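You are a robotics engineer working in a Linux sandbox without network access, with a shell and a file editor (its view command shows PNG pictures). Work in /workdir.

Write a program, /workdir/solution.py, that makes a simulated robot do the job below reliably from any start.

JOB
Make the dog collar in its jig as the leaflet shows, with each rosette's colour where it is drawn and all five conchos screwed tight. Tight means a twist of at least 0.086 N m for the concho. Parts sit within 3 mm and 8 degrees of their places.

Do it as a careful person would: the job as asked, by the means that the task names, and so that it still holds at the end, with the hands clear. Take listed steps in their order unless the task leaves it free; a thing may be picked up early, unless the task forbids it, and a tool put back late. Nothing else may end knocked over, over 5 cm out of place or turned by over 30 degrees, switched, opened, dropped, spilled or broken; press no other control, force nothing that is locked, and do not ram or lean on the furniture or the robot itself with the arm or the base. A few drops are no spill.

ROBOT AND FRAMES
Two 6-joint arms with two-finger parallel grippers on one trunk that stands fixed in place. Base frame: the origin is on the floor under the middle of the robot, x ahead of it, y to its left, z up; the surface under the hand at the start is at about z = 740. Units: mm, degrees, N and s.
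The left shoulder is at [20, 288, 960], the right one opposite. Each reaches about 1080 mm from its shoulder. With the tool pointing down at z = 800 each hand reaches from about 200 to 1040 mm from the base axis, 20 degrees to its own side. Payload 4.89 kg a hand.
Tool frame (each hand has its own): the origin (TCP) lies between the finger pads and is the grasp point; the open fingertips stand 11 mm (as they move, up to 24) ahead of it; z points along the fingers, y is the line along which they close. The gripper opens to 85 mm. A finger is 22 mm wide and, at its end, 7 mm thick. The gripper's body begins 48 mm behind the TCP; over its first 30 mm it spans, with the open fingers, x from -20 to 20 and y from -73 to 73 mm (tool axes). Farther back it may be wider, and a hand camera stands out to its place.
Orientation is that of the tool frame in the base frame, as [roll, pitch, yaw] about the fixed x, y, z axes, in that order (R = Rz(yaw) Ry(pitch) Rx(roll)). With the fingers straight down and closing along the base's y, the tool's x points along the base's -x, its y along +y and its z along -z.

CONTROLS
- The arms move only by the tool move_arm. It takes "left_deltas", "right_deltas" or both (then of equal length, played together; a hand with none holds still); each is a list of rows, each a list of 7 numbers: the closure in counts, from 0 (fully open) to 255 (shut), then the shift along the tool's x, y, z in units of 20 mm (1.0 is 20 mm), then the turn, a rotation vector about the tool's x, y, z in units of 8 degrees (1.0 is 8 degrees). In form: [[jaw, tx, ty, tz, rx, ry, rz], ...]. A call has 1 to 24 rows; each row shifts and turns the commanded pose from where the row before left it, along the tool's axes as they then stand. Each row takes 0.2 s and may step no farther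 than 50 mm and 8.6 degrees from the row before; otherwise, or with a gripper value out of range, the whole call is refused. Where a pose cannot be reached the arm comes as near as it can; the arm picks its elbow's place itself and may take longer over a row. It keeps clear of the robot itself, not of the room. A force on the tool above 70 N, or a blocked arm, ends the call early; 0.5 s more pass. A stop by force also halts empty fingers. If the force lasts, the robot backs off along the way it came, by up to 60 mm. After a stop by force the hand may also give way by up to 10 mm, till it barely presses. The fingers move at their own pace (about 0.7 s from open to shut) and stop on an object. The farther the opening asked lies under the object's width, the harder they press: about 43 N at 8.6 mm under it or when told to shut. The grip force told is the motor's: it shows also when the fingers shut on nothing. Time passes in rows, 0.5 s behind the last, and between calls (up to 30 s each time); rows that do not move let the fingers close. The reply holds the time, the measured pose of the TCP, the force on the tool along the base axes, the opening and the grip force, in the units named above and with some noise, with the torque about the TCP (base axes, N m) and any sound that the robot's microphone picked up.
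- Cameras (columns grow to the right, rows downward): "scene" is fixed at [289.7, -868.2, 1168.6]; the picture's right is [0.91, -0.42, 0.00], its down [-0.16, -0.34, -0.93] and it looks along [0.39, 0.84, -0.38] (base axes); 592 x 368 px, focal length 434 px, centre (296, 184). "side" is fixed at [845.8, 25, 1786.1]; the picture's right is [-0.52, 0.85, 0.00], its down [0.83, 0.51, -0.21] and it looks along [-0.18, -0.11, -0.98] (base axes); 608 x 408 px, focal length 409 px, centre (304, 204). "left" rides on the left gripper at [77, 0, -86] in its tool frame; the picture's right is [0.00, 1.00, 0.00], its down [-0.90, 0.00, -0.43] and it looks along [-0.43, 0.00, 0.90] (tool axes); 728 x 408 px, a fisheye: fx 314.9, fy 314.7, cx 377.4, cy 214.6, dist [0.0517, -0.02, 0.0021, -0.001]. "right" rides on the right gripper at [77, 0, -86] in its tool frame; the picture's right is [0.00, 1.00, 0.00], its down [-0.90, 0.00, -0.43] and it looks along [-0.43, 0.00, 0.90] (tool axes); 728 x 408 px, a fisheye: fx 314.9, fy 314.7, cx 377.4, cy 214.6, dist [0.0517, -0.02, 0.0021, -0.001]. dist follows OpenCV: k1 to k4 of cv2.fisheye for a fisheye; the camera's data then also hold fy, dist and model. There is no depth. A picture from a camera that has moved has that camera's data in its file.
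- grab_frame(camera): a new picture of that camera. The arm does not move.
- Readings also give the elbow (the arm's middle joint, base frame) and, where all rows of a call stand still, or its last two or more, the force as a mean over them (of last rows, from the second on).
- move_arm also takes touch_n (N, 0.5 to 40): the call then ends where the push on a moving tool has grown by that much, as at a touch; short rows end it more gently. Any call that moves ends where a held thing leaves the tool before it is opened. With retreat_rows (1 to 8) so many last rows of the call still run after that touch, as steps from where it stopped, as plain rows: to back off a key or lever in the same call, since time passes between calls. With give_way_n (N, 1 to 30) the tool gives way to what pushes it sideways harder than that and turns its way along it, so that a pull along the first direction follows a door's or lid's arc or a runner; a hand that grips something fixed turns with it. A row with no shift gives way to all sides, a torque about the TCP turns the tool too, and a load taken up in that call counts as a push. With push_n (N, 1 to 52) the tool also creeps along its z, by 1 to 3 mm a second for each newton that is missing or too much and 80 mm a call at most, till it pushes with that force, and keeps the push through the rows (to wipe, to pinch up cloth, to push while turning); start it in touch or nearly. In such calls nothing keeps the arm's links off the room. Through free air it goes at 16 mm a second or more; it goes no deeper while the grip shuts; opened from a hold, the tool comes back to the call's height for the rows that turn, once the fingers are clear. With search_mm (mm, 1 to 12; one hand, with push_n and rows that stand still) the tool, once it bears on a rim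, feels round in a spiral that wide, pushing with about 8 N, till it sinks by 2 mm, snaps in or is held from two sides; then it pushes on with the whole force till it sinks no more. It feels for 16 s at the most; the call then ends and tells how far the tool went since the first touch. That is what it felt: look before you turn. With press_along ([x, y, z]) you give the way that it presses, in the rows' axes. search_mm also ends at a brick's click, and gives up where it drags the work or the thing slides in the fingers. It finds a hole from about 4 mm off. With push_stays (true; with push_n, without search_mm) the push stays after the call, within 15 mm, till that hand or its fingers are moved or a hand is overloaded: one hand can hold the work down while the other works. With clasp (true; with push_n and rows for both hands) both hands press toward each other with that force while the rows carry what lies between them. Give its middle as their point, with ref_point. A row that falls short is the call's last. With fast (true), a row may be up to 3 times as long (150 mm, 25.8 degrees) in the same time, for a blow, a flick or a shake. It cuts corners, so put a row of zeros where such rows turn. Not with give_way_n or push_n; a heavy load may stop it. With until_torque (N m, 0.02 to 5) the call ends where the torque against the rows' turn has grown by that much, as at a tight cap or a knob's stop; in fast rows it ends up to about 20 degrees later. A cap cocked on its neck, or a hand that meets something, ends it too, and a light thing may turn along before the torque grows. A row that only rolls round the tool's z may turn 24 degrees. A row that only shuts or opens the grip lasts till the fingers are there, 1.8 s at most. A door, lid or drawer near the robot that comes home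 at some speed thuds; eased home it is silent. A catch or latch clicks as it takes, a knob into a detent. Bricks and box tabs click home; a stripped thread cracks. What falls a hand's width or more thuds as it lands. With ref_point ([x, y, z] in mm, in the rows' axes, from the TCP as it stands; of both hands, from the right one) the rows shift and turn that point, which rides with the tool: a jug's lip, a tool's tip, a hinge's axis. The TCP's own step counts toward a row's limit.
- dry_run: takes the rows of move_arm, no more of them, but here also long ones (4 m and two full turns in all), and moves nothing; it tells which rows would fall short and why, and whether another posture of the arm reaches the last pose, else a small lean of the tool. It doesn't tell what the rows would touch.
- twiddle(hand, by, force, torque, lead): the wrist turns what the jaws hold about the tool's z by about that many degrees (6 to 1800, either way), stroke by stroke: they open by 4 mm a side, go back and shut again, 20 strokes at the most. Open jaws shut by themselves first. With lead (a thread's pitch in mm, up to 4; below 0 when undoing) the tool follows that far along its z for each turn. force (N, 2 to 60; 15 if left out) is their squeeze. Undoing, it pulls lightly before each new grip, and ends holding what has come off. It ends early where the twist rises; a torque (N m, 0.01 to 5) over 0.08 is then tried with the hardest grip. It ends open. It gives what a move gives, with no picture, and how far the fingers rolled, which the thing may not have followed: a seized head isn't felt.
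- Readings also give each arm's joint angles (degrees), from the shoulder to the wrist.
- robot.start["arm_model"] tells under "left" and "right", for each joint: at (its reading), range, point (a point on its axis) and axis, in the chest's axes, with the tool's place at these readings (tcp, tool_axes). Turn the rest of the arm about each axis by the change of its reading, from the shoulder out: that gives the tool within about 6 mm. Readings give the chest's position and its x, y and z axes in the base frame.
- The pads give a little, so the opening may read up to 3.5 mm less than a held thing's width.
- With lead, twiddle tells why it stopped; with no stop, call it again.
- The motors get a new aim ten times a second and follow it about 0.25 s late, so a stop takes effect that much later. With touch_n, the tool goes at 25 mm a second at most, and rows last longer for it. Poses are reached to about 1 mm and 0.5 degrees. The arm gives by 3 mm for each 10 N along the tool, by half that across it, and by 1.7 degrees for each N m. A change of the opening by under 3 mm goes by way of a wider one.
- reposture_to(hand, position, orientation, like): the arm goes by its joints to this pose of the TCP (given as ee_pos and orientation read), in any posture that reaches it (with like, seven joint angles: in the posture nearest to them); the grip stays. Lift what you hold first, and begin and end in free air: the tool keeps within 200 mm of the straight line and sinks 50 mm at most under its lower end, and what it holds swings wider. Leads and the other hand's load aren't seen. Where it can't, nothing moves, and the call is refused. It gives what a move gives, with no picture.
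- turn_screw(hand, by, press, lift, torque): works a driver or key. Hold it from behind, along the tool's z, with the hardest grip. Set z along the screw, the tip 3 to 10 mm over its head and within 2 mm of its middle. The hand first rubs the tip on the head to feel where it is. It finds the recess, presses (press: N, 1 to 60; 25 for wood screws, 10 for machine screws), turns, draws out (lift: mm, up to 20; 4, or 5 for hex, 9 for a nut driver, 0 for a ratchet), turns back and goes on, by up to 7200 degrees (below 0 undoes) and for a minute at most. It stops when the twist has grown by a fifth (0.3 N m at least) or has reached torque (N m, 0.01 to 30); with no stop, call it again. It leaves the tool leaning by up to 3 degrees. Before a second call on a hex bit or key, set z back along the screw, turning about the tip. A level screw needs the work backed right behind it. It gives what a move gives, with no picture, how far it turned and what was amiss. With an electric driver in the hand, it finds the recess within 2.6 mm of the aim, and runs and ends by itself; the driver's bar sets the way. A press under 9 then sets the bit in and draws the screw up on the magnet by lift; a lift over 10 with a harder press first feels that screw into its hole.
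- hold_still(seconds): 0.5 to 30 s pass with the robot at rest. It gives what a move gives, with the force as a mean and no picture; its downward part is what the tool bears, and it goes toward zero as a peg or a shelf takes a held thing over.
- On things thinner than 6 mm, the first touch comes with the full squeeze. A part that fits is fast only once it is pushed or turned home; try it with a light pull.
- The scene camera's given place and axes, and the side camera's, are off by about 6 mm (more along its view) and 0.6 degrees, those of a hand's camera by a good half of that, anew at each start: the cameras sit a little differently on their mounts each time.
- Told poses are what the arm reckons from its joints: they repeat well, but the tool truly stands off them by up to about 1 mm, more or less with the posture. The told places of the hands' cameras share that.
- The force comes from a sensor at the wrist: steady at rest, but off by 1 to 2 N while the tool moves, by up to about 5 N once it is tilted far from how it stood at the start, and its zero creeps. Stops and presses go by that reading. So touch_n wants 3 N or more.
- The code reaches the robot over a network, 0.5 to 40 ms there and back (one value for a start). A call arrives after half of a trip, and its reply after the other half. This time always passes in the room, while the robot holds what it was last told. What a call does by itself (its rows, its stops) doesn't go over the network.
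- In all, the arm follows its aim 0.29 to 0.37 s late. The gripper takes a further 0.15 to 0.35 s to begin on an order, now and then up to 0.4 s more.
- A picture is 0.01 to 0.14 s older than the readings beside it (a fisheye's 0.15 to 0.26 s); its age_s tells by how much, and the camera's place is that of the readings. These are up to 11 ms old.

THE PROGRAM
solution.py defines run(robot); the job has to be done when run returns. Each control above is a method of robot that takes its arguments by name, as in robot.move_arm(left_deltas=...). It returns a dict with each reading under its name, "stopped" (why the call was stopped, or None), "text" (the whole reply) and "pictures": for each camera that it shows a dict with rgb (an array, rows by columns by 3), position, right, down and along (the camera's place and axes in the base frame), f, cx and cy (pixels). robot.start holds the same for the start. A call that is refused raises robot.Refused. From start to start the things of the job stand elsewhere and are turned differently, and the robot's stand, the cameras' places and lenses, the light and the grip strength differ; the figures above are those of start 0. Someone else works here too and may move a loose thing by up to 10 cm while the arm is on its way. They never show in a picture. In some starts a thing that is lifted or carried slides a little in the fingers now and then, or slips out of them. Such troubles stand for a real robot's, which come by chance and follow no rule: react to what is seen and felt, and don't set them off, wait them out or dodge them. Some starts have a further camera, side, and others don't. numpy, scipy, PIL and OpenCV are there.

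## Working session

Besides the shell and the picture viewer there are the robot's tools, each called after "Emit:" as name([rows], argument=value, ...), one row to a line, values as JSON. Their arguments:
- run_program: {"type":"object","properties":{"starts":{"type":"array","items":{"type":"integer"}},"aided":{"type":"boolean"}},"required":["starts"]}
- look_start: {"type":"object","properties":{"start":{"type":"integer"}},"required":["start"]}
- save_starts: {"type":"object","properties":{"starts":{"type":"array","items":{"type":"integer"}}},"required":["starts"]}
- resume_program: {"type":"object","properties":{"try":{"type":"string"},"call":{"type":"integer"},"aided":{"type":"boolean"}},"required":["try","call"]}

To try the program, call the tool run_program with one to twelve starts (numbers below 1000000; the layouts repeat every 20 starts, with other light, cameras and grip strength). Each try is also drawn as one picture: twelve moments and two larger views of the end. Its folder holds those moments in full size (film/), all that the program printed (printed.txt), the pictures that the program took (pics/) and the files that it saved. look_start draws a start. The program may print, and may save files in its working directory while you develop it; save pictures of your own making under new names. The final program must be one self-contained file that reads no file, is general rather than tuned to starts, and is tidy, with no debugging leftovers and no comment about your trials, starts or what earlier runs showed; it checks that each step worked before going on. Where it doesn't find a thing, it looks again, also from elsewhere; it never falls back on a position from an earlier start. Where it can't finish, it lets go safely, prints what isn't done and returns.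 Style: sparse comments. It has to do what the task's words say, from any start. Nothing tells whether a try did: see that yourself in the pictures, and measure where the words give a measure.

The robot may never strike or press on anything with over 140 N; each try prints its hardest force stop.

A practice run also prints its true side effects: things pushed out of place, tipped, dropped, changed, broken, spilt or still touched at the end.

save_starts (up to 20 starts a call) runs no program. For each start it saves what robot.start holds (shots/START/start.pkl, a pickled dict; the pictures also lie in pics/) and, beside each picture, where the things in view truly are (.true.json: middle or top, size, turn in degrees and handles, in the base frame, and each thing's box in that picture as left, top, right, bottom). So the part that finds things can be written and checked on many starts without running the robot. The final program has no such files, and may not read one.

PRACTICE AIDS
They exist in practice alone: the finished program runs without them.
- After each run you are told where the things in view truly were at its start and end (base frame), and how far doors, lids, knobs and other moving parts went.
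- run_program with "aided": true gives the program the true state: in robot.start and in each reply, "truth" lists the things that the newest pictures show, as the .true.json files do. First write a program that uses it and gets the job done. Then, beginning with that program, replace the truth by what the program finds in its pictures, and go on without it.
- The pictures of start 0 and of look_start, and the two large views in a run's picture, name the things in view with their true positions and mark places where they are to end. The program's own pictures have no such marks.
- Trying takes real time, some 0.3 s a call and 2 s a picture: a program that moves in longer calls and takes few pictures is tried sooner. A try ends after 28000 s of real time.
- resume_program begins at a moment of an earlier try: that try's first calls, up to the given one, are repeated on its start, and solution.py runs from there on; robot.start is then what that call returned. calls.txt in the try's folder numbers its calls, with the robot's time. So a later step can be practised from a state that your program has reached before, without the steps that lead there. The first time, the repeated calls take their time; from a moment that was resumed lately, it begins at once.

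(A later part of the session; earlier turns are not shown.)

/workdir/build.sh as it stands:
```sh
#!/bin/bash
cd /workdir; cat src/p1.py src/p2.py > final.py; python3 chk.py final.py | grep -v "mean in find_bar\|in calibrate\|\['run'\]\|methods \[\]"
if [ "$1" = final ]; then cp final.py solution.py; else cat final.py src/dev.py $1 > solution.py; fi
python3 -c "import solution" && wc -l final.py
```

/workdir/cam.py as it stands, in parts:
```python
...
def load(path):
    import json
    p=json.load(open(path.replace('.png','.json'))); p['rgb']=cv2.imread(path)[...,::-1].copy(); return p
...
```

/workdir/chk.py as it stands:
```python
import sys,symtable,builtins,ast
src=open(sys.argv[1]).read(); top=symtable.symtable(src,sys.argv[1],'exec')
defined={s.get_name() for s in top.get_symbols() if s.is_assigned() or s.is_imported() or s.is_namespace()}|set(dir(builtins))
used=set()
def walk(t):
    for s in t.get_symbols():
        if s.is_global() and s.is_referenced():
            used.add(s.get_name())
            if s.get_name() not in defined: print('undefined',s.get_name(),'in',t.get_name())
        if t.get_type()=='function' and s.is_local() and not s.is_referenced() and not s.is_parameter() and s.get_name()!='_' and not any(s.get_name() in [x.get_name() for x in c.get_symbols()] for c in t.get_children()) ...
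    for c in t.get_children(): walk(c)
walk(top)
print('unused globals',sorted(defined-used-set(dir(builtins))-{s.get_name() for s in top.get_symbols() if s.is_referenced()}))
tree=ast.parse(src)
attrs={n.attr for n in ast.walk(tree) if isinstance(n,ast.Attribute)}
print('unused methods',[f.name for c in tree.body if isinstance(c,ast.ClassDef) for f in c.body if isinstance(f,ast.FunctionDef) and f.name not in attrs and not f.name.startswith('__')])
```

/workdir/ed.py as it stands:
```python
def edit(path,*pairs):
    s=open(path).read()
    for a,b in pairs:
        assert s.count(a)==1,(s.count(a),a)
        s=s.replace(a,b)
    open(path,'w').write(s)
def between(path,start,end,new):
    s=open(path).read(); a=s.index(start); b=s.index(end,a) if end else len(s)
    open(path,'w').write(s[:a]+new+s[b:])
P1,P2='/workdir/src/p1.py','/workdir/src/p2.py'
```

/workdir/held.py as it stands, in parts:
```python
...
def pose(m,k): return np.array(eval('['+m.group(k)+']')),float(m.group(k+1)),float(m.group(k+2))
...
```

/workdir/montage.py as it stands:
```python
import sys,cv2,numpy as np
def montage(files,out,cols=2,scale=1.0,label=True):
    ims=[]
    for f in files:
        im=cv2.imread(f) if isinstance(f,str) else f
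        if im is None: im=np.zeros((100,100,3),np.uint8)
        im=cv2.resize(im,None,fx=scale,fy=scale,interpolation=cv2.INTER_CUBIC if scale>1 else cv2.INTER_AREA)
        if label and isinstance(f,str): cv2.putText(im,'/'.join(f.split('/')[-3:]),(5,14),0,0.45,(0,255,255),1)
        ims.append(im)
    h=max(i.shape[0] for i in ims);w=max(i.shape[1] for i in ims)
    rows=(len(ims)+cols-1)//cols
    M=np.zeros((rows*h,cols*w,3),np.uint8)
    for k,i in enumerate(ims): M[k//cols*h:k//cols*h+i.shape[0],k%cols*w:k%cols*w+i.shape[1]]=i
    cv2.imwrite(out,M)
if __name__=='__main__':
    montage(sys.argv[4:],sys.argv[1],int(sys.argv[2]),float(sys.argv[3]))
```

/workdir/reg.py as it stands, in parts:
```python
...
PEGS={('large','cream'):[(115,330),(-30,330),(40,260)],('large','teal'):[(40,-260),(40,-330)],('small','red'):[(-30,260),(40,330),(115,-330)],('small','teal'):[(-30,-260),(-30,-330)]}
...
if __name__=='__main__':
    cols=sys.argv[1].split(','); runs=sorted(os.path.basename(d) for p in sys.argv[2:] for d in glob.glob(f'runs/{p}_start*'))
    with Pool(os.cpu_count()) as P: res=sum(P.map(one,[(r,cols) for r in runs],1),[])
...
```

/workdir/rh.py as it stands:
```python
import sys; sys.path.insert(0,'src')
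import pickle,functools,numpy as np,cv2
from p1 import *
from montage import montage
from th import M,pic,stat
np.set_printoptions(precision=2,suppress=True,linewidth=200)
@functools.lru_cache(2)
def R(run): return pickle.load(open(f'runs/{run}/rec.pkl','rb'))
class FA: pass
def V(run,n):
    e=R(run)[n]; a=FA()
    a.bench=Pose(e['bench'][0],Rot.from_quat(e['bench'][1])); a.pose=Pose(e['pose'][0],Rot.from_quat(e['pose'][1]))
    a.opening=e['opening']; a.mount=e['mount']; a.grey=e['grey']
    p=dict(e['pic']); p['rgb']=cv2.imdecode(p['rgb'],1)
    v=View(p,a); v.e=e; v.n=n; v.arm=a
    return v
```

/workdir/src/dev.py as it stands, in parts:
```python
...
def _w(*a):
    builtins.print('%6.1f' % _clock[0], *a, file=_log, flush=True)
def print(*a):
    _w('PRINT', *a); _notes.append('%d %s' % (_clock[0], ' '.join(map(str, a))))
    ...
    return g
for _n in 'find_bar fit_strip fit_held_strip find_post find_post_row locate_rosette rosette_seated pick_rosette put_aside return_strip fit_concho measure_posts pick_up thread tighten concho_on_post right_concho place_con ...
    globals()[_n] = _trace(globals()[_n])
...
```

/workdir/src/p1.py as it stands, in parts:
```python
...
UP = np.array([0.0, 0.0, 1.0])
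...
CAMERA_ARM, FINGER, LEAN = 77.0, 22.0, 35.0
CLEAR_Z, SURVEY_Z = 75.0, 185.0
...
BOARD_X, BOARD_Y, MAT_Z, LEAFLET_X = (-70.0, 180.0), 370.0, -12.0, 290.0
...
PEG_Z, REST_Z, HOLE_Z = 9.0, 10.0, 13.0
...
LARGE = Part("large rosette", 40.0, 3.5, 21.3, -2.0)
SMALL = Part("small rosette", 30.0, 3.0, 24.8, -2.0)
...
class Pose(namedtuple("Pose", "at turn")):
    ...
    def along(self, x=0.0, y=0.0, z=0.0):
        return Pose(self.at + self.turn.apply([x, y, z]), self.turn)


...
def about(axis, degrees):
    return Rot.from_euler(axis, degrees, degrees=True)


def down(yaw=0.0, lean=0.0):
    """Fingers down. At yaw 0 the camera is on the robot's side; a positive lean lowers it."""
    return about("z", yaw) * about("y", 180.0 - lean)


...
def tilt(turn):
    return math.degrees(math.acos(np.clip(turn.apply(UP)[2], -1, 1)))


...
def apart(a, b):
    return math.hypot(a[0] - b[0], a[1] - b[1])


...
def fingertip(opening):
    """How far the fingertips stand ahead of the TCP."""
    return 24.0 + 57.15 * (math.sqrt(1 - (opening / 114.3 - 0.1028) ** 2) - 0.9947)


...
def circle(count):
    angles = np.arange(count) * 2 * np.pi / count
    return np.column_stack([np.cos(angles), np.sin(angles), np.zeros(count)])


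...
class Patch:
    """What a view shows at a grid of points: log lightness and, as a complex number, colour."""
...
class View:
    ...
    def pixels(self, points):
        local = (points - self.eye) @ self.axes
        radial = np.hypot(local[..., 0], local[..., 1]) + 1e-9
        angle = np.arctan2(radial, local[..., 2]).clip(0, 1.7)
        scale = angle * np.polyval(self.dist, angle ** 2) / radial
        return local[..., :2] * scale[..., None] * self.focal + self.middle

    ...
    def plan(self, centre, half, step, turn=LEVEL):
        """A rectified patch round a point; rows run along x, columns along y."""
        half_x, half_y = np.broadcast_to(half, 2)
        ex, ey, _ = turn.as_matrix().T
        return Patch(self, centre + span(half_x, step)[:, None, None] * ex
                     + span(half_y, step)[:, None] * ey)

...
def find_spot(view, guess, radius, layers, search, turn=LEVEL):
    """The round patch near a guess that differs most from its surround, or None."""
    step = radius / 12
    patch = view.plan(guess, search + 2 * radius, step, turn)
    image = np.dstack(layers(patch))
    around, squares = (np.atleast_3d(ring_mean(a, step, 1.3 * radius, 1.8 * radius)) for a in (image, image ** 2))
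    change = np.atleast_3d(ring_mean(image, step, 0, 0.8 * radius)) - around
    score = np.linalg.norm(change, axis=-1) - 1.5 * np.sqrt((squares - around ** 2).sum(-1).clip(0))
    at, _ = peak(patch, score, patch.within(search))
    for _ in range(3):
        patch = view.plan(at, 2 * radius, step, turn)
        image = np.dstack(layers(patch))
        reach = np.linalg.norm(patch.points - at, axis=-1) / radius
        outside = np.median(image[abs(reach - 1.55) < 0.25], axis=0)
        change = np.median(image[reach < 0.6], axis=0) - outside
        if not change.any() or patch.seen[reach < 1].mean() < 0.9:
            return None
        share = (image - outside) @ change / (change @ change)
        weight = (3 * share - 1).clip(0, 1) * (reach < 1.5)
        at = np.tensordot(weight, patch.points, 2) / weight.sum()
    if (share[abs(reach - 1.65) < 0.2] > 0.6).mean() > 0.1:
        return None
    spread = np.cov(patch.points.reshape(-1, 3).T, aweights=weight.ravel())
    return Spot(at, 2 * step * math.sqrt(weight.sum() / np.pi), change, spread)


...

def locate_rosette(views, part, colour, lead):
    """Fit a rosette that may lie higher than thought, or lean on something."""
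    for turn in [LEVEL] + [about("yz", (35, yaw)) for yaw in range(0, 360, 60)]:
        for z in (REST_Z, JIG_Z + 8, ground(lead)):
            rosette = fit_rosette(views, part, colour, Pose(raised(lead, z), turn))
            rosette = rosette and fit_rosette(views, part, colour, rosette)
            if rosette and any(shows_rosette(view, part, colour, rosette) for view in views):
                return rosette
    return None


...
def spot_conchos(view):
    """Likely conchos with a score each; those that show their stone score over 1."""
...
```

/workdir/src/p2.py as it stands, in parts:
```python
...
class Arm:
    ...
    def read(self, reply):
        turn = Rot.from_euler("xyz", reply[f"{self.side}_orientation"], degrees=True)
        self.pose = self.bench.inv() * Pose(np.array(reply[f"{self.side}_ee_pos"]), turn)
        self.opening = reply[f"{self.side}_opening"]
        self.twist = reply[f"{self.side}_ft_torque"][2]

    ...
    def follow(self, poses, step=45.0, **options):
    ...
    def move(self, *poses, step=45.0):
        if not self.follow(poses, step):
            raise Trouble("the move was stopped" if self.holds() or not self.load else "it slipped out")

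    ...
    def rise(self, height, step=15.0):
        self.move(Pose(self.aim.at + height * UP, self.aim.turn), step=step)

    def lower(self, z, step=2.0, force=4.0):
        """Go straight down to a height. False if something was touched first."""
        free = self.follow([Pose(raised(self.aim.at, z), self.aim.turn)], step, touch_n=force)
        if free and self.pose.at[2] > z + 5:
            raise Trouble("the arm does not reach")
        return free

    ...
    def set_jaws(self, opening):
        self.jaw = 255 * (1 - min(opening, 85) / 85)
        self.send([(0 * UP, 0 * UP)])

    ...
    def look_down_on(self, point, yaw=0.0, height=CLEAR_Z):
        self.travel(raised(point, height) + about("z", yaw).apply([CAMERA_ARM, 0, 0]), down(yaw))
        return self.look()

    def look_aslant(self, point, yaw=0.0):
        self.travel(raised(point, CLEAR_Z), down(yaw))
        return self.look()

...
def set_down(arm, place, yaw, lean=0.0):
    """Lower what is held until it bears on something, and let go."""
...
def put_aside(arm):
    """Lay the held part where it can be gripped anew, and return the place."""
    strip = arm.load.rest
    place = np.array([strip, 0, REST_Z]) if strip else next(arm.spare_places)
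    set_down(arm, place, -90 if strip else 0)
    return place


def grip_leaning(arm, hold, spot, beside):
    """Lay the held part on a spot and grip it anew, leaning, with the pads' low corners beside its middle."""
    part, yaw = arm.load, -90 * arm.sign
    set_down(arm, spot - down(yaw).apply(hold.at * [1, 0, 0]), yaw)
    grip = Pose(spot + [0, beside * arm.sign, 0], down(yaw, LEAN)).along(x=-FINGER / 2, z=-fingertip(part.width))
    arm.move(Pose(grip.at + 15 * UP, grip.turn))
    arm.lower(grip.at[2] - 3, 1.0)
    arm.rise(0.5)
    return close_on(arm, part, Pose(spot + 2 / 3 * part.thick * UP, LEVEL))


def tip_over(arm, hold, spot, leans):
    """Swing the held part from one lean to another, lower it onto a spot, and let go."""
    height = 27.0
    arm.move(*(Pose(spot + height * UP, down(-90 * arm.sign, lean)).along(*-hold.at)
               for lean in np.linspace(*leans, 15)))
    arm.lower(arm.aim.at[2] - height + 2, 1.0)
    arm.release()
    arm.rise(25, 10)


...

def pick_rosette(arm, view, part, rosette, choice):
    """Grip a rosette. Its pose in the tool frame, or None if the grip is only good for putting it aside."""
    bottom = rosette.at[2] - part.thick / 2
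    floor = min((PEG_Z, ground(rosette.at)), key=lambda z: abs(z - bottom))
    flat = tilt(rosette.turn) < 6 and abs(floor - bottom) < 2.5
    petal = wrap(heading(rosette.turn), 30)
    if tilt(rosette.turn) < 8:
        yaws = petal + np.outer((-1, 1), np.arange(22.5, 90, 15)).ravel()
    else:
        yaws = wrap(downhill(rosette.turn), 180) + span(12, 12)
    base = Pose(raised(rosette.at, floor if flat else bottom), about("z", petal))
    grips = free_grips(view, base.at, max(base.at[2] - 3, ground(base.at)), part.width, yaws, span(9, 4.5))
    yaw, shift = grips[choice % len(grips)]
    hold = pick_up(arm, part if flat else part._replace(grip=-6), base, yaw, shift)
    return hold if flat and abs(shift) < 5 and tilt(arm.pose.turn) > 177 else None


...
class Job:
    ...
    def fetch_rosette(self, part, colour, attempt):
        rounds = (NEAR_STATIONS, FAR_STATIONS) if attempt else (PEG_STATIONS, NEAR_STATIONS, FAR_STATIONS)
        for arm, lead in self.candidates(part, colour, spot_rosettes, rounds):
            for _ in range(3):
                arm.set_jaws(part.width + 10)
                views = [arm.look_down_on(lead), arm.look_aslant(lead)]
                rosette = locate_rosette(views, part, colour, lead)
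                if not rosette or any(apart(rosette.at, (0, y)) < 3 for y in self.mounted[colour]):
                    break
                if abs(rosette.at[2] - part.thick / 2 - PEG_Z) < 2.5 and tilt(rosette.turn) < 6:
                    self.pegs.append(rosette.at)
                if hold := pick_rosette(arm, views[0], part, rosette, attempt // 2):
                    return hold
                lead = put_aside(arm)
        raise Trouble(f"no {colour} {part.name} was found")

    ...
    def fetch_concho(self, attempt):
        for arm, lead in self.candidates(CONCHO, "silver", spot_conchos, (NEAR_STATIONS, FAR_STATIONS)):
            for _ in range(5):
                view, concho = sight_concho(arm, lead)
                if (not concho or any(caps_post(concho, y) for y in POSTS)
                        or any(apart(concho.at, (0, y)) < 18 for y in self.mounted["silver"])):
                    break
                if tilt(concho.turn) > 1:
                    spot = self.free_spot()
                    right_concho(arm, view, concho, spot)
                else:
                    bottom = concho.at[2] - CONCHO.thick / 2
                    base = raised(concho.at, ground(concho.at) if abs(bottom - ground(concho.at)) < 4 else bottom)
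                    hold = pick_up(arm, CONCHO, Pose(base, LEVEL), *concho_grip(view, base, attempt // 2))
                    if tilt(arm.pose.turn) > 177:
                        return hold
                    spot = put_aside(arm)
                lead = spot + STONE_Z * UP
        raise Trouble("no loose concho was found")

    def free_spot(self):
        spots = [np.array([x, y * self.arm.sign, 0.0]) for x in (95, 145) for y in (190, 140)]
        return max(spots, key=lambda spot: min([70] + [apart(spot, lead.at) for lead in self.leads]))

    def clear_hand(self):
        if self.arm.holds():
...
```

```bash
cd /workdir && cp good_035.py solution.py; grep -v "TEXT\|pick_up\|face" runs/038_start339/log.txt | grep " D \|closed P\|lifted\|TRUTH" | cut -c8-100 | head -40; for s in 200 201 203 204 209 337; do echo == $s; awk '$1>150' runs/039_start$s/log.txt | grep "tipped\|SLIP\|PRINT\|locate_ros\|TRUTH" | sed -e 's/locate_rosette \[\[\(V[0-9]*\).*->/loc \1/; s/conch[^ ]* y[^ ]* t[0-9]*//g; s/\[.flips.*//; s/tipped P(\[[^ ]* [^ ]* /tip /; s/None$//' | awk '/TRUTH/ && (NF<3||NF>9) {next} {print}' | cut -c1-90 | sed -e 's/  */ /g' | head -26 | tr '\n' '|'; echo; done
```

```text
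D 9 corner [  94.6 -200.1    0.2]
TRUTH conch[96,-189,5] y-42 t180
closed P([95.32, -205.88, 28.8] h89.98 t35.2) 10.7 None
TRUTH conch[96,-184,5] y-44 t176
lifted P([94.72, -205.08, 47.6] h89.99 t35.0) 10.7 None
TRUTH conch[96,-183,5] y-44 t180
D 9 corner [  94.4 -200.1    0. ]
TRUTH conch[96,-189,5] y46 t180
closed P([95.22, -205.78, 29.7] h90.08 t35.1) 11.1 None
TRUTH conch[96,-185,5] y47 t177
lifted P([94.62, -204.78, 37.9] h90.09 t35.0) 10.7 stopped in row 2 (right hand): the held th
TRUTH conch[96,-184,5] y47 t180
D 6 corner [  95.5 -197.     0.2]
TRUTH conch[96,-189,5] y138 t180
closed P([95.52, -201.58, 26.2] h89.95 t34.8) 21.8 None
lifted P([95.42, -201.28, 47.9] h89.95 t34.8) 21.8 None
TRUTH conch[96,-189,27] y138 t179
D 6 corner [  95.2 -197.     0.1]
closed P([95.22, -201.78, 26.4] h90.18 t35.1) 21.8 None
lifted P([94.82, -201.58, 48.1] h90.18 t35.0) 21.8 None
D 4 corner [  94.9 -195.4    0.2]
closed P([94.92, -199.58, 26.5] h90.15 t34.8) 21.8 None
lifted P([94.82, -199.48, 48.1] h90.15 t34.8) 21.8 None
D 6 corner [  95.1 -197.1    0.3]
closed P([95.22, -201.48, 26.2] h89.95 t34.9) 21.8 None
lifted P([94.72, -201.48, 48.1] h89.95 t34.8) 21.8 None
== 200
 185.1 tip 56.6] h-90.88 t69.2) 46.8 | 192.1 TRUTH face [85,-3,12] y-90 t0 large[97,167,2] y157 t180| 197.6 loc V29 P([97.46, 166.71, 2.91] h6.89 t0.8)| 235.0 tip 56.1] h-91.02 t68.9) 46.8 | 242.0 TRUTH face [86,-6,12] y-91 t0 large[98,167,2] y-23 t0| 247.5 loc V32 P([98.18, 166.72, 2.46] h6.64 t1.0)| 268.2 TRUTH large[90,36,15] y-67 t0| 270.9 loc V34 P([-29.53, 260.28, 10.45] h0.02 t0.6)| 305.1 tip 56.6] h-90.70 t69.2) 37.6 | 318.0 loc V37 P([97.3, 170.06, 1.89] h7.13 t1.5)| 351.3 tip 56.3] h-91.21 t69.3) 38.3 | 363.9 loc V40 P([99.33, 174.97, 1.57] h-2.91 t2.3)| 390.4 TRUTH small[140,36,13] y-82 t0| 393.1 loc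 V42 P([39.44, -330.21, 10.66] h0.06 t0.9)| 428.0 tip 56.7] h90.59 t69.3) 46.8 | 440.6 loc V45 P([96.91, -172.41, 9.2] h9.71 t22.7)|
== 201
 183.3 tip 55.8] h-90.78 t69.1) 46.8 | 190.4 TRUTH face [85,-2,12] y-90 t0 large[102,167,2] y-180 t180| 196.0 loc V28 P([101.75, 166.88, 2.24] h0.55 t0.0)| 225.2 SLIP 2 [ 95.6 195.2 38.9] 28.3 | 225.2 PRINT flip: it slipped out| 232.7 TRUTH large[90,189,2] y64 t180| 253.0 loc V32 | 261.9 loc V34 P([115.05, 330.27, 10.67] h0.11 t2.2)| 296.8 tip 55.2] h-90.78 t68.7) 47.2 | 309.5 loc V37 |
== 203
 150.4 loc V26 P([-30.34, 329.72, 11.36] h0.06 t0.9)| 184.9 tip 55.0] h-90.99 t68.8) 46.8 | 191.9 TRUTH face [86,-2,12] y-90 t0 large[98,168,2] y156 t180| 197.4 loc V29 P([97.65, 168.12, 2.58] h5.73 t0.3)| 234.3 tip 56.6] h-90.54 t69.5) 46.8 | 241.3 TRUTH large[98,167,2] y-22 t0| 246.8 loc V32 P([97.76, 166.84, 2.13] h8.12 t1.3)| 267.6 TRUTH large[89,35,15] y-67 t0| 270.3 loc V34 P([-30.33, 259.77, 10.58] h0.06 t0.8)| 306.0 tip 54.5] h-90.82 t68.6) 37.6 | 313.0 TRUTH face [86,-5,12] y-91 t0 small[99,173,1] y157 t180| 318.5 loc V37 P([98.61, 172.56, 2.14] h7.21 t1.1)| 346.0 SLIP 2 [ 94.8 195.6 38.1] 17.2 | 346.0 PRINT flip: it slipped out| 353.2 TRUTH small[104,189,1] y71 t180| 368.9 loc V41 P([114.68, -329.99, 10.14] h0.19 t1.3)| 392.4 PRINT flip: the small rosette is not in the fingers| 399.6 TRUTH small[102,-191,1] y15 t0| 419.1 loc V45 P([39.62, -259.95, 10.63] h0.13 t1.6)| 443.1 PRINT flip: the large rosette is not in the fingers| 450.9 TRUTH large[103,-189,8] y19 t11 small[104,-192,1] y14 t0| 470.4 loc V49 P([39.76, -329.83, 10.29] h0.39 t1.6)| 503.6 tip 56.6] h90.19 t69.1) 47.6 | 516.0 loc V52 P([104.02, -152.16, 5.06] h-5.36 t10.7)|
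== 204
 186.3 tip 54.5] h-90.48 t68.6) 46.9 | 193.5 TRUTH face [85,-2,12] y-90 t0 large[98,170,2] y-158 t180| 199.3 loc V27 P([97.52, 169.73, 2.45] h-8.61 t1.3)| 239.3 tip 54.4] h-90.61 t68.4) 46.9 | 246.6 TRUTH face [86,-4,12] y-91 t0 large[98,169,2] y-68 t0| 252.3 loc V30 P([97.7, 169.29, 2.52] h-8.28 t2.6)| 273.7 TRUTH large[90,35,15] y-112 t0| 276.5 loc V32 P([40.28, 329.82, 10.43] h-0.00 t1.3)| 314.3 tip 56.1] h-90.63 t69.0) 37.7 | 321.6 TRUTH small[97,172,1] y-154 t180| 327.3 loc V35 P([97.11, 172.11, 2.27] h-4.06 t0.3)| 355.9 SLIP 2 [ 93.6 195.7 34.7] 17.3 | 355.9 PRINT flip: it slipped out| 378.9 loc V39 P([114.83, -330.04, 10.97] h0.17 t1.3)| 415.2 tip 57.0] h90.73 t69.3) 37.7 | 428.3 loc V42 P([96.91, -174.7, 1.71] h8.07 t1.5)| 466.6 tip 56.7] h91.02 t69.2) 37.7 | 474.1 TRUTH small[97,-172,1] y-111 t0| 479.9 loc V45 P([96.86, -172.14, 2.54] h8.06 t0.7)| 501.1 TRUTH small[90,-35,15] y-68 t0| 503.9 loc V47 P([39.92, -260.24, 11.03] h0.31 t1.5)| 541.1 tip 56.0] h90.74 t69.0) 46.9 | 554.1 loc V50 P([98.17, -169.42, 2.13] h8.66 t1.3)| 585.6 SLIP 2 [ 94.7 -193.8 35.5] 27.2 | 585.6 PRINT flip: it slipped out| 593.1 TRUTH large[91,-189,2] y117 t180|
== 209
 180.8 tip 55.1] h-90.30 t68.5) 46.8 | 187.8 TRUTH face [85,-2,12] y-90 t0 large[98,169,2] y157 t180 | 193.4 loc V27 P([97.83, 168.8, 1.46] h7.21 t0.4)| 231.3 tip 54.3] h-91.08 t68.6) 46.8 | 238.4 TRUTH large[97,170,2] y-25 t0| 244.0 loc V30 P([96.7, 169.84, 1.62] h5.00 t1.3)| 265.5 TRUTH face [85,-4,12] y-91 t0 large[91,35,15] y-67 t0| 268.2 loc V32 P([-30.21, 259.96, 10.19] h-0.03 t0.6)| 304.9 tip 54.4] h-90.77 t68.2) 37.6 | 317.6 loc V35 P([97.79, 173.05, 1.89] h-8.51 t2.3)| 346.4 SLIP 2 [ 95.1 195.9 37.9] 17.2 | 346.4 PRINT flip: it slipped out| 353.5 TRUTH small[86,188,1] y110 t180| 368.3 loc V39 P([115.01, -329.85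, 11.1] h-0.14 t1.0)| 402.9 tip 57.5] h90.77 t69.2) 37.6 | 415.6 loc V42 P([97.02, -172.8, 1.35] h-6.28 t1.3)| 452.9 tip 55.9] h90.92 t69.3) 37.6 | 460.0 TRUTH small[97,-172,1] y-159 t0| 465.5 loc V45 P([97.42, -172.39, 1.66] h-8.89 t1.3)| 487.1 TRUTH small[90,-34,15] y-112 t0| 489.8 loc V47 P([39.87, -329.87, 10.78] h0.13 t0.9)| 525.3 tip 55.7] h90.97 t69.0) 46.8 | 538.0 loc V50 P([96.69, -168.19, 2.34] h8.01 t2.1)| 568.7 SLIP 2 [ 94.1 -194. 34.4] 27.3 | 568.7 PRINT flip: it slipped out| 576.0 TRUTH large[90,-187,2] y118 t180|
== 337
 185.8 tip 54.4] h-90.66 t68.3) 46.8 | 192.9 TRUTH large[97,169,2] y-158 t180| 198.4 loc V29 P([97.28, 168.77, 2.16] h-8.38 t1.1)| 236.1 tip 54.0] h-91.07 t68.1) 46.8 | 243.1 TRUTH face [86,-2,12] y-90 t0 large[97,171,2] y-69 t0| 248.7 loc V32 P([96.79, 170.55, 2.05] h-8.84 t1.3)| 269.5 TRUTH large[89,35,15] y-112 t0| 272.1 loc V34 P([-30.29, 259.61, 10.34] h-0.02 t1.2)| 307.4 tip 56.4] h-91.23 t69.0) 37.7 | 314.6 TRUTH small[97,173,1] y-159 t180| 320.1 loc V37 P([97.07, 172.41, 2.05] h-9.17 t1.5)| 356.8 tip 54.7] h-91.06 t68.5) 37.7 | 369.4 loc V40 P([97.73, 173.87, 1.87] h-8.48 t1.8)| 394.2 TRUTH small[140,35,13] y-82 t0| 396.8 loc V42 P([39.99, -329.92, 9.62] h0.30 t1.2)| 432.8 tip 55.6] h90.82 t68.6) 46.8 | 439.9 TRUTH large[97,-168,2] y-21 t180| 445.4 loc V45 P([96.81, -167.65, 1.97] h8.84 t1.6)| 475.9 SLIP 2 [ 94.4 -194.1 33.6] 27.2 | 475.9 PRINT flip: it slipped out| 483.2 TRUTH large[90,-188,2] y120 t180| 502.0 loc V49 P([39.93, -259.82, 10.3] h0.02 t1.5)| 537.7 tip 55.6] h90.31 t68.6) 47.2 | 550.3 loc V52 |
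```

```bash
cd /workdir && grep -B3 "tipped" runs/039_start200/log.txt | cut -c1-200 | head -8; cat > st7.py <<'EOF'
from rh import *
import re,glob,sys,os
from multiprocessing import Pool
from reg import PEGS
def one(d):
    run=d[5:]; out=[]
    for l in open(d+'/log.txt'):
        m=re.search(r'locate_rosette \[\[V(\d+) V(\d+)\] (\w+) rosette (\w+) .*-> P\((\[.*\]) h(\S+) t(\S+)\)',l)
        if not m: continue
        part=LARGE if m[3]=='large' else SMALL; at=np.array(eval(m[5])); pose=Pose(at+[0,0,part.thick/2],about('z',float(m[6])))
        peg=any(apart(p,at)<4 for p in PEGS[m[3],m[4]]) and at[2]>8
        views=[V(run,int(m[k])) for k in (1,2)]
        ims=[]; pol=[]
        for v in views:
            P=v.plan(pose.at,0.55*part.width,0.55*part.width/40,pose.turn)
            ims.append(cv2.remap(v.rgb,v.pixels(P.points).astype(np.float32),None,cv2.INTER_CUBIC).clip(0,255).astype(np.uint8))
            pts=pose.at+pose.turn.apply(circle(96))[:,None]*np.arange(0.1,0.44,0.02)[:,None]*part.width
            pol.append(cv2.remap(v.rgb,v.pixels(pts).astype(np.float32),None,cv2.INTER_CUBIC).clip(0,255))
        out.append(dict(run=run,n=int(m[1]),kind=m[3]+m[4],peg=peg,tilt=float(m[7]),ims=ims,pol=np.array(pol),at=at))
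    return out
rows=sum(Pool(6).map(one,sorted(sum((glob.glob(f'runs/{p}_start*') for p in sys.argv[1:]),[]))),[])
pickle.dump(rows,open('v/st7.pkl','wb'))
T=[]
for r in rows:
    if not r['peg']:
        im=np.hstack(r['ims']).copy(); cv2.putText(im,r['run'][1:3]+'/'+r['run'][-3:]+' '+str(r['n']),(2,10),0,0.38,(255,255,0),1); T.append(im)
T+=[T[0]*0]*(-len(T)%8)
cv2.imwrite('v/a.png',np.vstack([np.hstack(T[i:i+8]) for i in range(0,len(T),8)])[...,::-1]); print(len(rows),len(T))
EOF
python3 st7.py 039 027 031 033
```

```text
 174.0   lower False 21.8 P([94.85, 194.63, 23.9] h-90.20 t34.8) 47.2
 178.0   closed 36.7
 182.2   lower False 7.3 P([97.49, 162.92, 32.9] h-90.72 t69.0) 36.7
 185.1 tipped P([98.09, 163.42, 56.6] h-90.88 t69.2) 46.8 None
--
 224.3   lower False 21.8 P([95.15, 194.63, 24.0] h-90.06 t34.9) 47.2
 227.9   closed 36.7
 232.2   lower False 7.5 P([98.29, 162.72, 32.4] h-90.86 t68.7) 36.7
412 40
```

View /workdir/v/a.png

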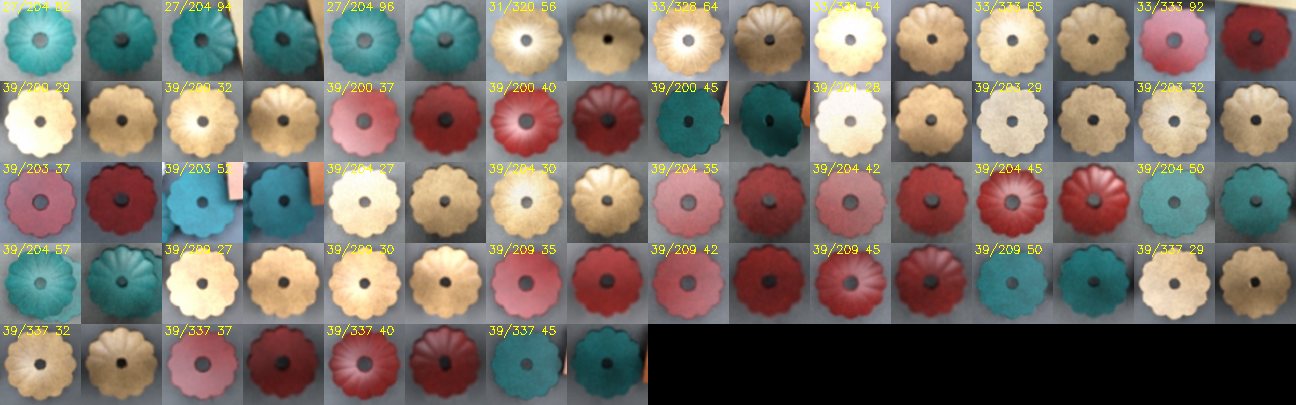

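```bash
cd /workdir && cat > st8.py <<'EOF'
import pickle,numpy as np
np.set_printoptions(precision=1,suppress=True,linewidth=200)
rows=pickle.load(open('v/st7.pkl','rb'))
DOWN={'333':[92],'200':[29,37,45],'201':[28],'203':[29,37,52],'204':[27,35,42,50],'209':[27,35,42,50],'337':[29,37,45]}
for r in rows: r['down']=r['run'][:3] in('039','033') and r['n'] in DOWN.get(r['run'][-3:],[]) and not r['peg']
R=np.arange(0.1,0.44,0.02)
def feats(r,lo,hi,w):
    light=np.log(r['pol']+10).mean(-1)[:,:,(R>lo-.001)&(R<hi+.001)].mean(-1)
    F=abs(np.fft.rfft(light,axis=1))/48
    return 1000*np.sqrt((F[:,12-w:13+w]**2).sum(1))
for lo,hi,w in ((.24,.34,0),(.24,.34,1),(.28,.36,1),(.3,.38,1),(.2,.36,1),(.28,.36,2)):
    f=lambda r:np.hypot(*feats(r,lo,hi,w))
    print(lo,hi,w,'down',np.sort([f(r) for r in rows if r['down']])[-5:],'up',np.sort([f(r) for r in rows if not r['down']])[:5],'up off peg',np.sort([f(r) for r in rows if not r['down'] and not r['peg']])[:3])
lo,hi,w=.28,.36,1
for k in sorted({r['kind'] for r in rows}):
    f=lambda r:np.hypot(*feats(r,lo,hi,w))
    print(k,'down',np.sort([f(r) for r in rows if r['down'] and r['kind']==k]),'up',np.percentile([f(r) for r in rows if not r['down'] and r['kind']==k],[0,2,10,50]))
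print([(r['run'],r['n'],feats(r,lo,hi,w)) for r in sorted([r for r in rows if not r['down']],key=f)[:6]])
EOF
python3 st8.py
```

```text
0.24 0.34 0 down [5.1 5.4 5.8 7.3 9.4] up [1.4 2.1 2.3 2.4 2.4] up off peg [3.8 7.3 7.7]
0.24 0.34 1 down [ 8.6  8.7  8.8  9.3 10.7] up [13.1 14.1 16.2 16.7 16.9] up off peg [17.1 17.5 17.9]
0.28 0.36 1 down [ 9.   9.1 10.8 11.2 15.5] up [13.5 17.  18.3 18.6 19.1] up off peg [19.6 20.6 20.7]
0.3 0.38 1 down [ 9.  10.4 13.9 15.1 18.9] up [13.2 19.1 19.3 19.5 19.6] up off peg [20.2 20.8 22.8]
0.2 0.36 1 down [7.  7.1 7.3 7.6 7.7] up [10.9 13.1 13.6 14.  14.2] up off peg [14.2 14.4 15.2]
0.28 0.36 2 down [13.5 14.1 14.3 15.3 16.1] up [19.5 24.3 24.5 26.9 27.4] up off peg [27.4 28.3 29.6]
largecream down [7.4 7.5 8.1 8.5 8.7 9.1] up [13.5 19.3 23.1 29.1]
largeteal down [ 7.4  8.8  8.9 10.8 11.2] up [18.6 26.2 34.3 47.8]
smallred down [ 4.7  5.6  6.1  6.5  7.5  8.1  9.  15.5] up [51.6 56.9 66.8 80.8]
smallteal down [] up [17.  21.2 30.1 41.5]
[('027_start217', 34, array([ 8.2, 10.7], dtype=float32)), ('033_start329', 70, array([ 9.6, 14. ], dtype=float32)), ('027_start210', 43, array([11.1, 14.6], dtype=float32)), ('033_start329', 46, array([ 7.3, 17.1], dtype=float32)), ('027_start209', 35, array([ 7.8, 17.4], dtype=float32)), ('033_start333', 65, array([10.3, 16.7], dtype=float32))]
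```

```bash
cd /workdir && cat >> st8.py <<'EOF'
print()
def g(r,lo,hi,ks,mode,norm):
    p=r['pol'][:,:,(R>lo-.001)&(R<hi+.001)]
    light={'ml':lambda:np.log(p+10).mean(-1),'lm':lambda:np.log(p.mean(-1)+10)}[mode]().mean(-1)
    F=(abs(np.fft.rfft(light,axis=1))/48)**2
    s=F[:,ks].mean(); n=F[:,[7,8,9,15,16,17]].mean()
    return 1000*np.sqrt(s) if norm==0 else np.sqrt(s/n) if norm==1 else 1000*np.sqrt(max(s-n,0))
res=[]
for lo in (.14,.16,.18,.2,.24):
  for hi in (.3,.32,.34,.36):
    for ks in ([11,12,13],[11,13],[10,11,12,13,14]):
      for mode in ('ml','lm'):
        for norm in (0,1,2):
            d=np.sort([g(r,lo,hi,ks,mode,norm) for r in rows if r['down']]); u=np.sort([g(r,lo,hi,ks,mode,norm) for r in rows if not r['down']])
            res.append((u[:3].mean()/d[-3:].mean(),lo,hi,ks,mode,norm,d[-3:],u[:4]))
res.sort(key=lambda x:-x[0])
for x in res[:10]: print(round(x[0],2),*x[1:])
for x in [x for x in res if x[5]==0][:4]: print(round(x[0],2),*x[1:])
EOF
python3 st8.py | tail -14
```

```text
inf 0.14 0.32 [11, 13] ml 2 [0. 0. 0.] [0.  0.  0.5 1.4]
inf 0.14 0.32 [10, 11, 12, 13, 14] ml 2 [0. 0. 0.] [0.  0.  1.3 1.7]
inf 0.14 0.34 [11, 12, 13] ml 2 [0. 0. 0.] [0.  0.  0.9 1.7]
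inf 0.14 0.34 [11, 13] ml 2 [0. 0. 0.] [0.  1.1 1.5 2.2]
1.68 0.14 0.3 [11, 13] ml 2 [0.  0.  0.3] [0.  0.  0.5 1.6]
1.3 0.14 0.34 [11, 13] ml 0 [2.7 3.  3.5] [3.7 4.  4.2 4.4]
1.27 0.14 0.34 [11, 12, 13] ml 0 [2.5 3.1 3.4] [3.4 4.  4.1 4.1]
1.21 0.14 0.34 [11, 12, 13] lm 0 [2.5 3.  3.1] [3.2 3.4 3.8 3.8]
1.18 0.14 0.32 [10, 11, 12, 13, 14] lm 1 [0.7 0.8 0.9] [0.8 0.9 1.  1.1]
1.17 0.14 0.32 [10, 11, 12, 13, 14] ml 0 [2.7 3.1 3.3] [3.3 3.6 3.7 4. ]
1.3 0.14 0.34 [11, 13] ml 0 [2.7 3.  3.5] [3.7 4.  4.2 4.4]
1.27 0.14 0.34 [11, 12, 13] ml 0 [2.5 3.1 3.4] [3.4 4.  4.1 4.1]
1.21 0.14 0.34 [11, 12, 13] lm 0 [2.5 3.  3.1] [3.2 3.4 3.8 3.8]
1.17 0.14 0.32 [10, 11, 12, 13, 14] ml 0 [2.7 3.1 3.3] [3.3 3.6 3.7 4. ]/workdir/st8.py:33: RuntimeWarning: invalid value encountered in scalar divide
  res.append((u[:3].mean()/d[-3:].mean(),lo,hi,ks,mode,norm,d[-3:],u[:4]))
/workdir/st8.py:33: RuntimeWarning: divide by zero encountered in scalar divide
  res.append((u[:3].mean()/d[-3:].mean(),lo,hi,ks,mode,norm,d[-3:],u[:4]))
```

```bash
cd /workdir && python3 - <<'EOF'
exec(open('st8.py').read().split('def feats')[0])
th=np.arange(96)*2*np.pi/96
def g(r,lo,hi,mode):
    p=r['pol'][:,:,(R>lo-.001)&(R<hi+.001)]
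    light=np.log(p+10).mean(-1).mean(-1)
    c=lambda k:light@(k)/48
    a=abs(c(np.sin(12*th)*np.exp(1j*th))); b=abs(c(np.cos(12*th)*np.exp(1j*th))); z=c(np.cos(12*th)); a2=abs(c(np.sin(24*th)*np.exp(1j*th)))
    return 1000*{'a':np.hypot(*a),'amax':a.max(),'b':np.hypot(*b),'az':np.sqrt((a**2+z**2).sum()),'a1':a[1],'a2':np.hypot(*a2)}[mode]
res=[]
for lo in (.16,.2,.24,.28):
  for hi in (.32,.34,.36,.38,.40):
      for mode in ('a','amax','b','az','a1','a2'):
            d=np.sort([g(r,lo,hi,mode) for r in rows if r['down']]); u=np.sort([g(r,lo,hi,mode) for r in rows if not r['down']])
            res.append((u[:3].mean()/d[-3:].mean(),lo,hi,mode,d[-4:],u[:5]))
res.sort(key=lambda x:-x[0])
for x in res[:10]: print(round(x[0],2),*x[1:])
EOF
```

```text
1.98 0.24 0.36 az [4.6 4.6 4.7 5.3] [ 8.7  9.6 10.5 11.3 11.4]
1.93 0.2 0.38 a [3.4 3.4 3.4 3.8] [5.5 6.9 8.1 8.3 8.7]
1.92 0.24 0.36 a [3.9 4.  4.1 4.2] [6.5 8.1 9.  9.6 9.9]
1.91 0.2 0.36 a [3.4 3.4 3.5 3.5] [5.6 6.6 7.7 8.1 8.1]
1.85 0.24 0.38 a [3.5 4.  4.  5.1] [ 6.3  8.3  9.6  9.8 10. ]
1.83 0.28 0.36 a [4.4 4.5 4.8 4.9] [ 6.6  8.5 10.8 10.8 11. ]
1.75 0.2 0.34 a [3.6 3.6 3.8 3.8] [5.7 6.4 7.4 7.6 7.7]
1.74 0.28 0.38 a [3.9 4.4 4.7 5.8] [ 6.3  8.9 10.8 11.2 11.6]
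1.74 0.2 0.36 amax [2.9 3.1 3.2 3.3] [5.  5.8 5.9 6.  6.6]
1.72 0.16 0.38 a [3.1 3.2 3.2 3.7] [4.6 6.  6.8 7.1 7.3]
```

```bash
cd /workdir && python3 - <<'EOF'
from ed import *
edit(P1,('''def locate_rosette(views''','''def shows_grooves(views, part, rosette):
    """Whether a rosette lies face up: the grooves between its petals shade it, while its back is plain."""
    angles = np.arange(96) * 2 * np.pi / 96
    waves = np.array([np.cos(12 * angles), np.sin(12 * angles) * np.cos(angles), np.sin(12 * angles) * np.sin(angles)])
    rings = rosette.turn.apply(circle(96))[:, None] * np.linspace(0.24, 0.36, 7)[:, None] * part.width
    shades = [Patch(view, rosette.along(z=part.thick / 2).at + rings).light.mean(1) for view in views]
    return np.linalg.norm(shades @ waves.T) / 48 > 0.007


def locate_rosette(views'''))
edit(P2,('''    height = 27.0
    arm.move(*(Pose(spot + height * UP, down(-90 * arm.sign, lean)).along(*-hold.at)
               for lean in np.linspace(*leans, 15)))
    arm.lower(arm.aim.at[2] - height + 2, 1.0)
''','''    arm.move(*(Pose(spot + 42 * UP, down(-90 * arm.sign, lean)).along(*-hold.at) for lean in np.linspace(*leans, 15)))
    arm.lower(arm.aim.at[2] - 40, 1.0)
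'''),
('''def pick_rosette(arm''','''def turn_rosette_over(arm, hold, leads):
    """Tip the held rosette past upright so that it topples, and return where it comes to lie."""
    part = arm.load
    spot = free_spot(arm, leads + spot_conchos(arm.look_down_on((BOARD_X[1] - 60, 165 * arm.sign), height=SURVEY_Z)))
    tip_over(arm, grip_leaning(arm, hold, spot, 0.0), spot, (LEAN, LEAN - 103))
    return spot + [0, -0.55 * part.width * arm.sign, part.thick]


def pick_rosette(arm'''),
('''def grip_leaning(arm''','''def free_spot(arm, leads):
    spots = [np.array([x, y * arm.sign, 0.0]) for x in (95, 145) for y in (190, 140)]
    return max(spots, key=lambda spot: min([70] + [apart(spot, lead.at) for lead in leads]))


def grip_leaning(arm'''),
('''    def free_spot(self):
        spots = [np.array([x, y * self.arm.sign, 0.0]) for x in (95, 145) for y in (190, 140)]
        return max(spots, key=lambda spot: min([70] + [apart(spot, lead.at) for lead in self.leads]))

''',''),
('spot = self.free_spot()','spot = free_spot(arm, self.leads)'),
('''            for _ in range(3):
                arm.set_jaws(part.width + 10)''','''            for _ in range(5):
                arm.set_jaws(part.width + 10)'''),
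('''                if abs(rosette.at[2] - part.thick / 2 - PEG_Z) < 2.5 and tilt(rosette.turn) < 6:
                    self.pegs.append(rosette.at)
                if hold := pick_rosette(arm, views[0], part, rosette, attempt // 2):
                    return hold
                lead = put_aside(arm)
''','''                on_peg = abs(rosette.at[2] - part.thick / 2 - PEG_Z) < 2.5 and tilt(rosette.turn) < 6
                if on_peg:
                    self.pegs.append(rosette.at)
                hold = pick_rosette(arm, views[0], part, rosette, attempt // 2)
                if hold and (on_peg or shows_grooves(views, part, rosette)):
                    return hold
                lead = turn_rosette_over(arm, hold, self.leads) if hold else put_aside(arm)
'''))
edit('/workdir/src/dev.py',('right_concho place_concho','right_concho place_concho shows_grooves turn_rosette_over'))
EOF
cat > f_body.py <<'EOF'
def _faults(spy):
    _work = Job.work
    def again(arm, part, colour, lead):
        arm.set_jaws(part.width + 10)
        views = [arm.look_down_on(lead), arm.look_aslant(lead)]
        rosette = locate_rosette(views, part, colour, lead)
        shows_grooves(views, part, rosette)
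        return pick_rosette(arm, views[0], part, rosette, 0)
    def flips(job, part, colour, attempt):
        if attempt: return
        hold = job.fetch_rosette(part, colour, 0); arm = job.arm
        lead = turn_rosette_over(arm, hold, job.leads)
        spot = np.array([95., 190 * arm.sign, 0]); yaw = -90 * arm.sign
        for up, lean, squeeze, beside in [(0.5, 35, 11, 0), (-0.7, 35, 11, 0), (0, 35, 11, -2.5), (0, 22, 11, 0), (0, 35, 7, 0), (0, -35, 11, 0)] * 3:
            if lead is not None:
                hold = again(arm, part, colour, lead)
                set_down(arm, spot - down(yaw).apply(hold.at * [1, 0, 0]), yaw)
            grip = Pose(spot + [0, beside * arm.sign, 0], down(yaw, lean)).along(x=-11 * np.sign(lean), z=-fingertip(part.width))
            arm.move(Pose(grip.at + 15 * UP, grip.turn))
            arm.lower(grip.at[2] - 3, 1.0)
            if up: arm.rise(up)
            z = arm.pose.at[2]
            arm.set_jaws(part.width - squeeze); o = arm.opening; z2 = arm.pose.at[2]
            arm.follow([Pose(arm.aim.at + 22 * UP, arm.aim.turn)], 15)
            ok = arm.opening > part.width - 4.5 and not arm.stopped
            _w('TRIAL', up, lean, squeeze, beside, ok, '%.1f %.1f' % (z, z2), o, arm.opening)
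            if ok: arm.lower(arm.aim.at[2] - 25, 2.5)
            arm.set_jaws(part.width + 7); arm.rise(15); lead = None if ok else spot + 3 * UP
    def work(self):
        k = int(abs(spy.start['left_ee_pos'][0]) * 10) % 4
        self.steps = self.steps[:2] + [('flip', lambda *a: flips(self, *a), *((LARGE, 'cream'), (SMALL, 'red'), (LARGE, 'teal'), (SMALL, 'teal'))[k])]
        _work(self)
    Job.work = work
EOF
./build.sh f_body.py
```

```text
unused local profiles in fit_strip
unused local widened in find_post_row
unused local rings in shows_grooves
1330 final.py
```

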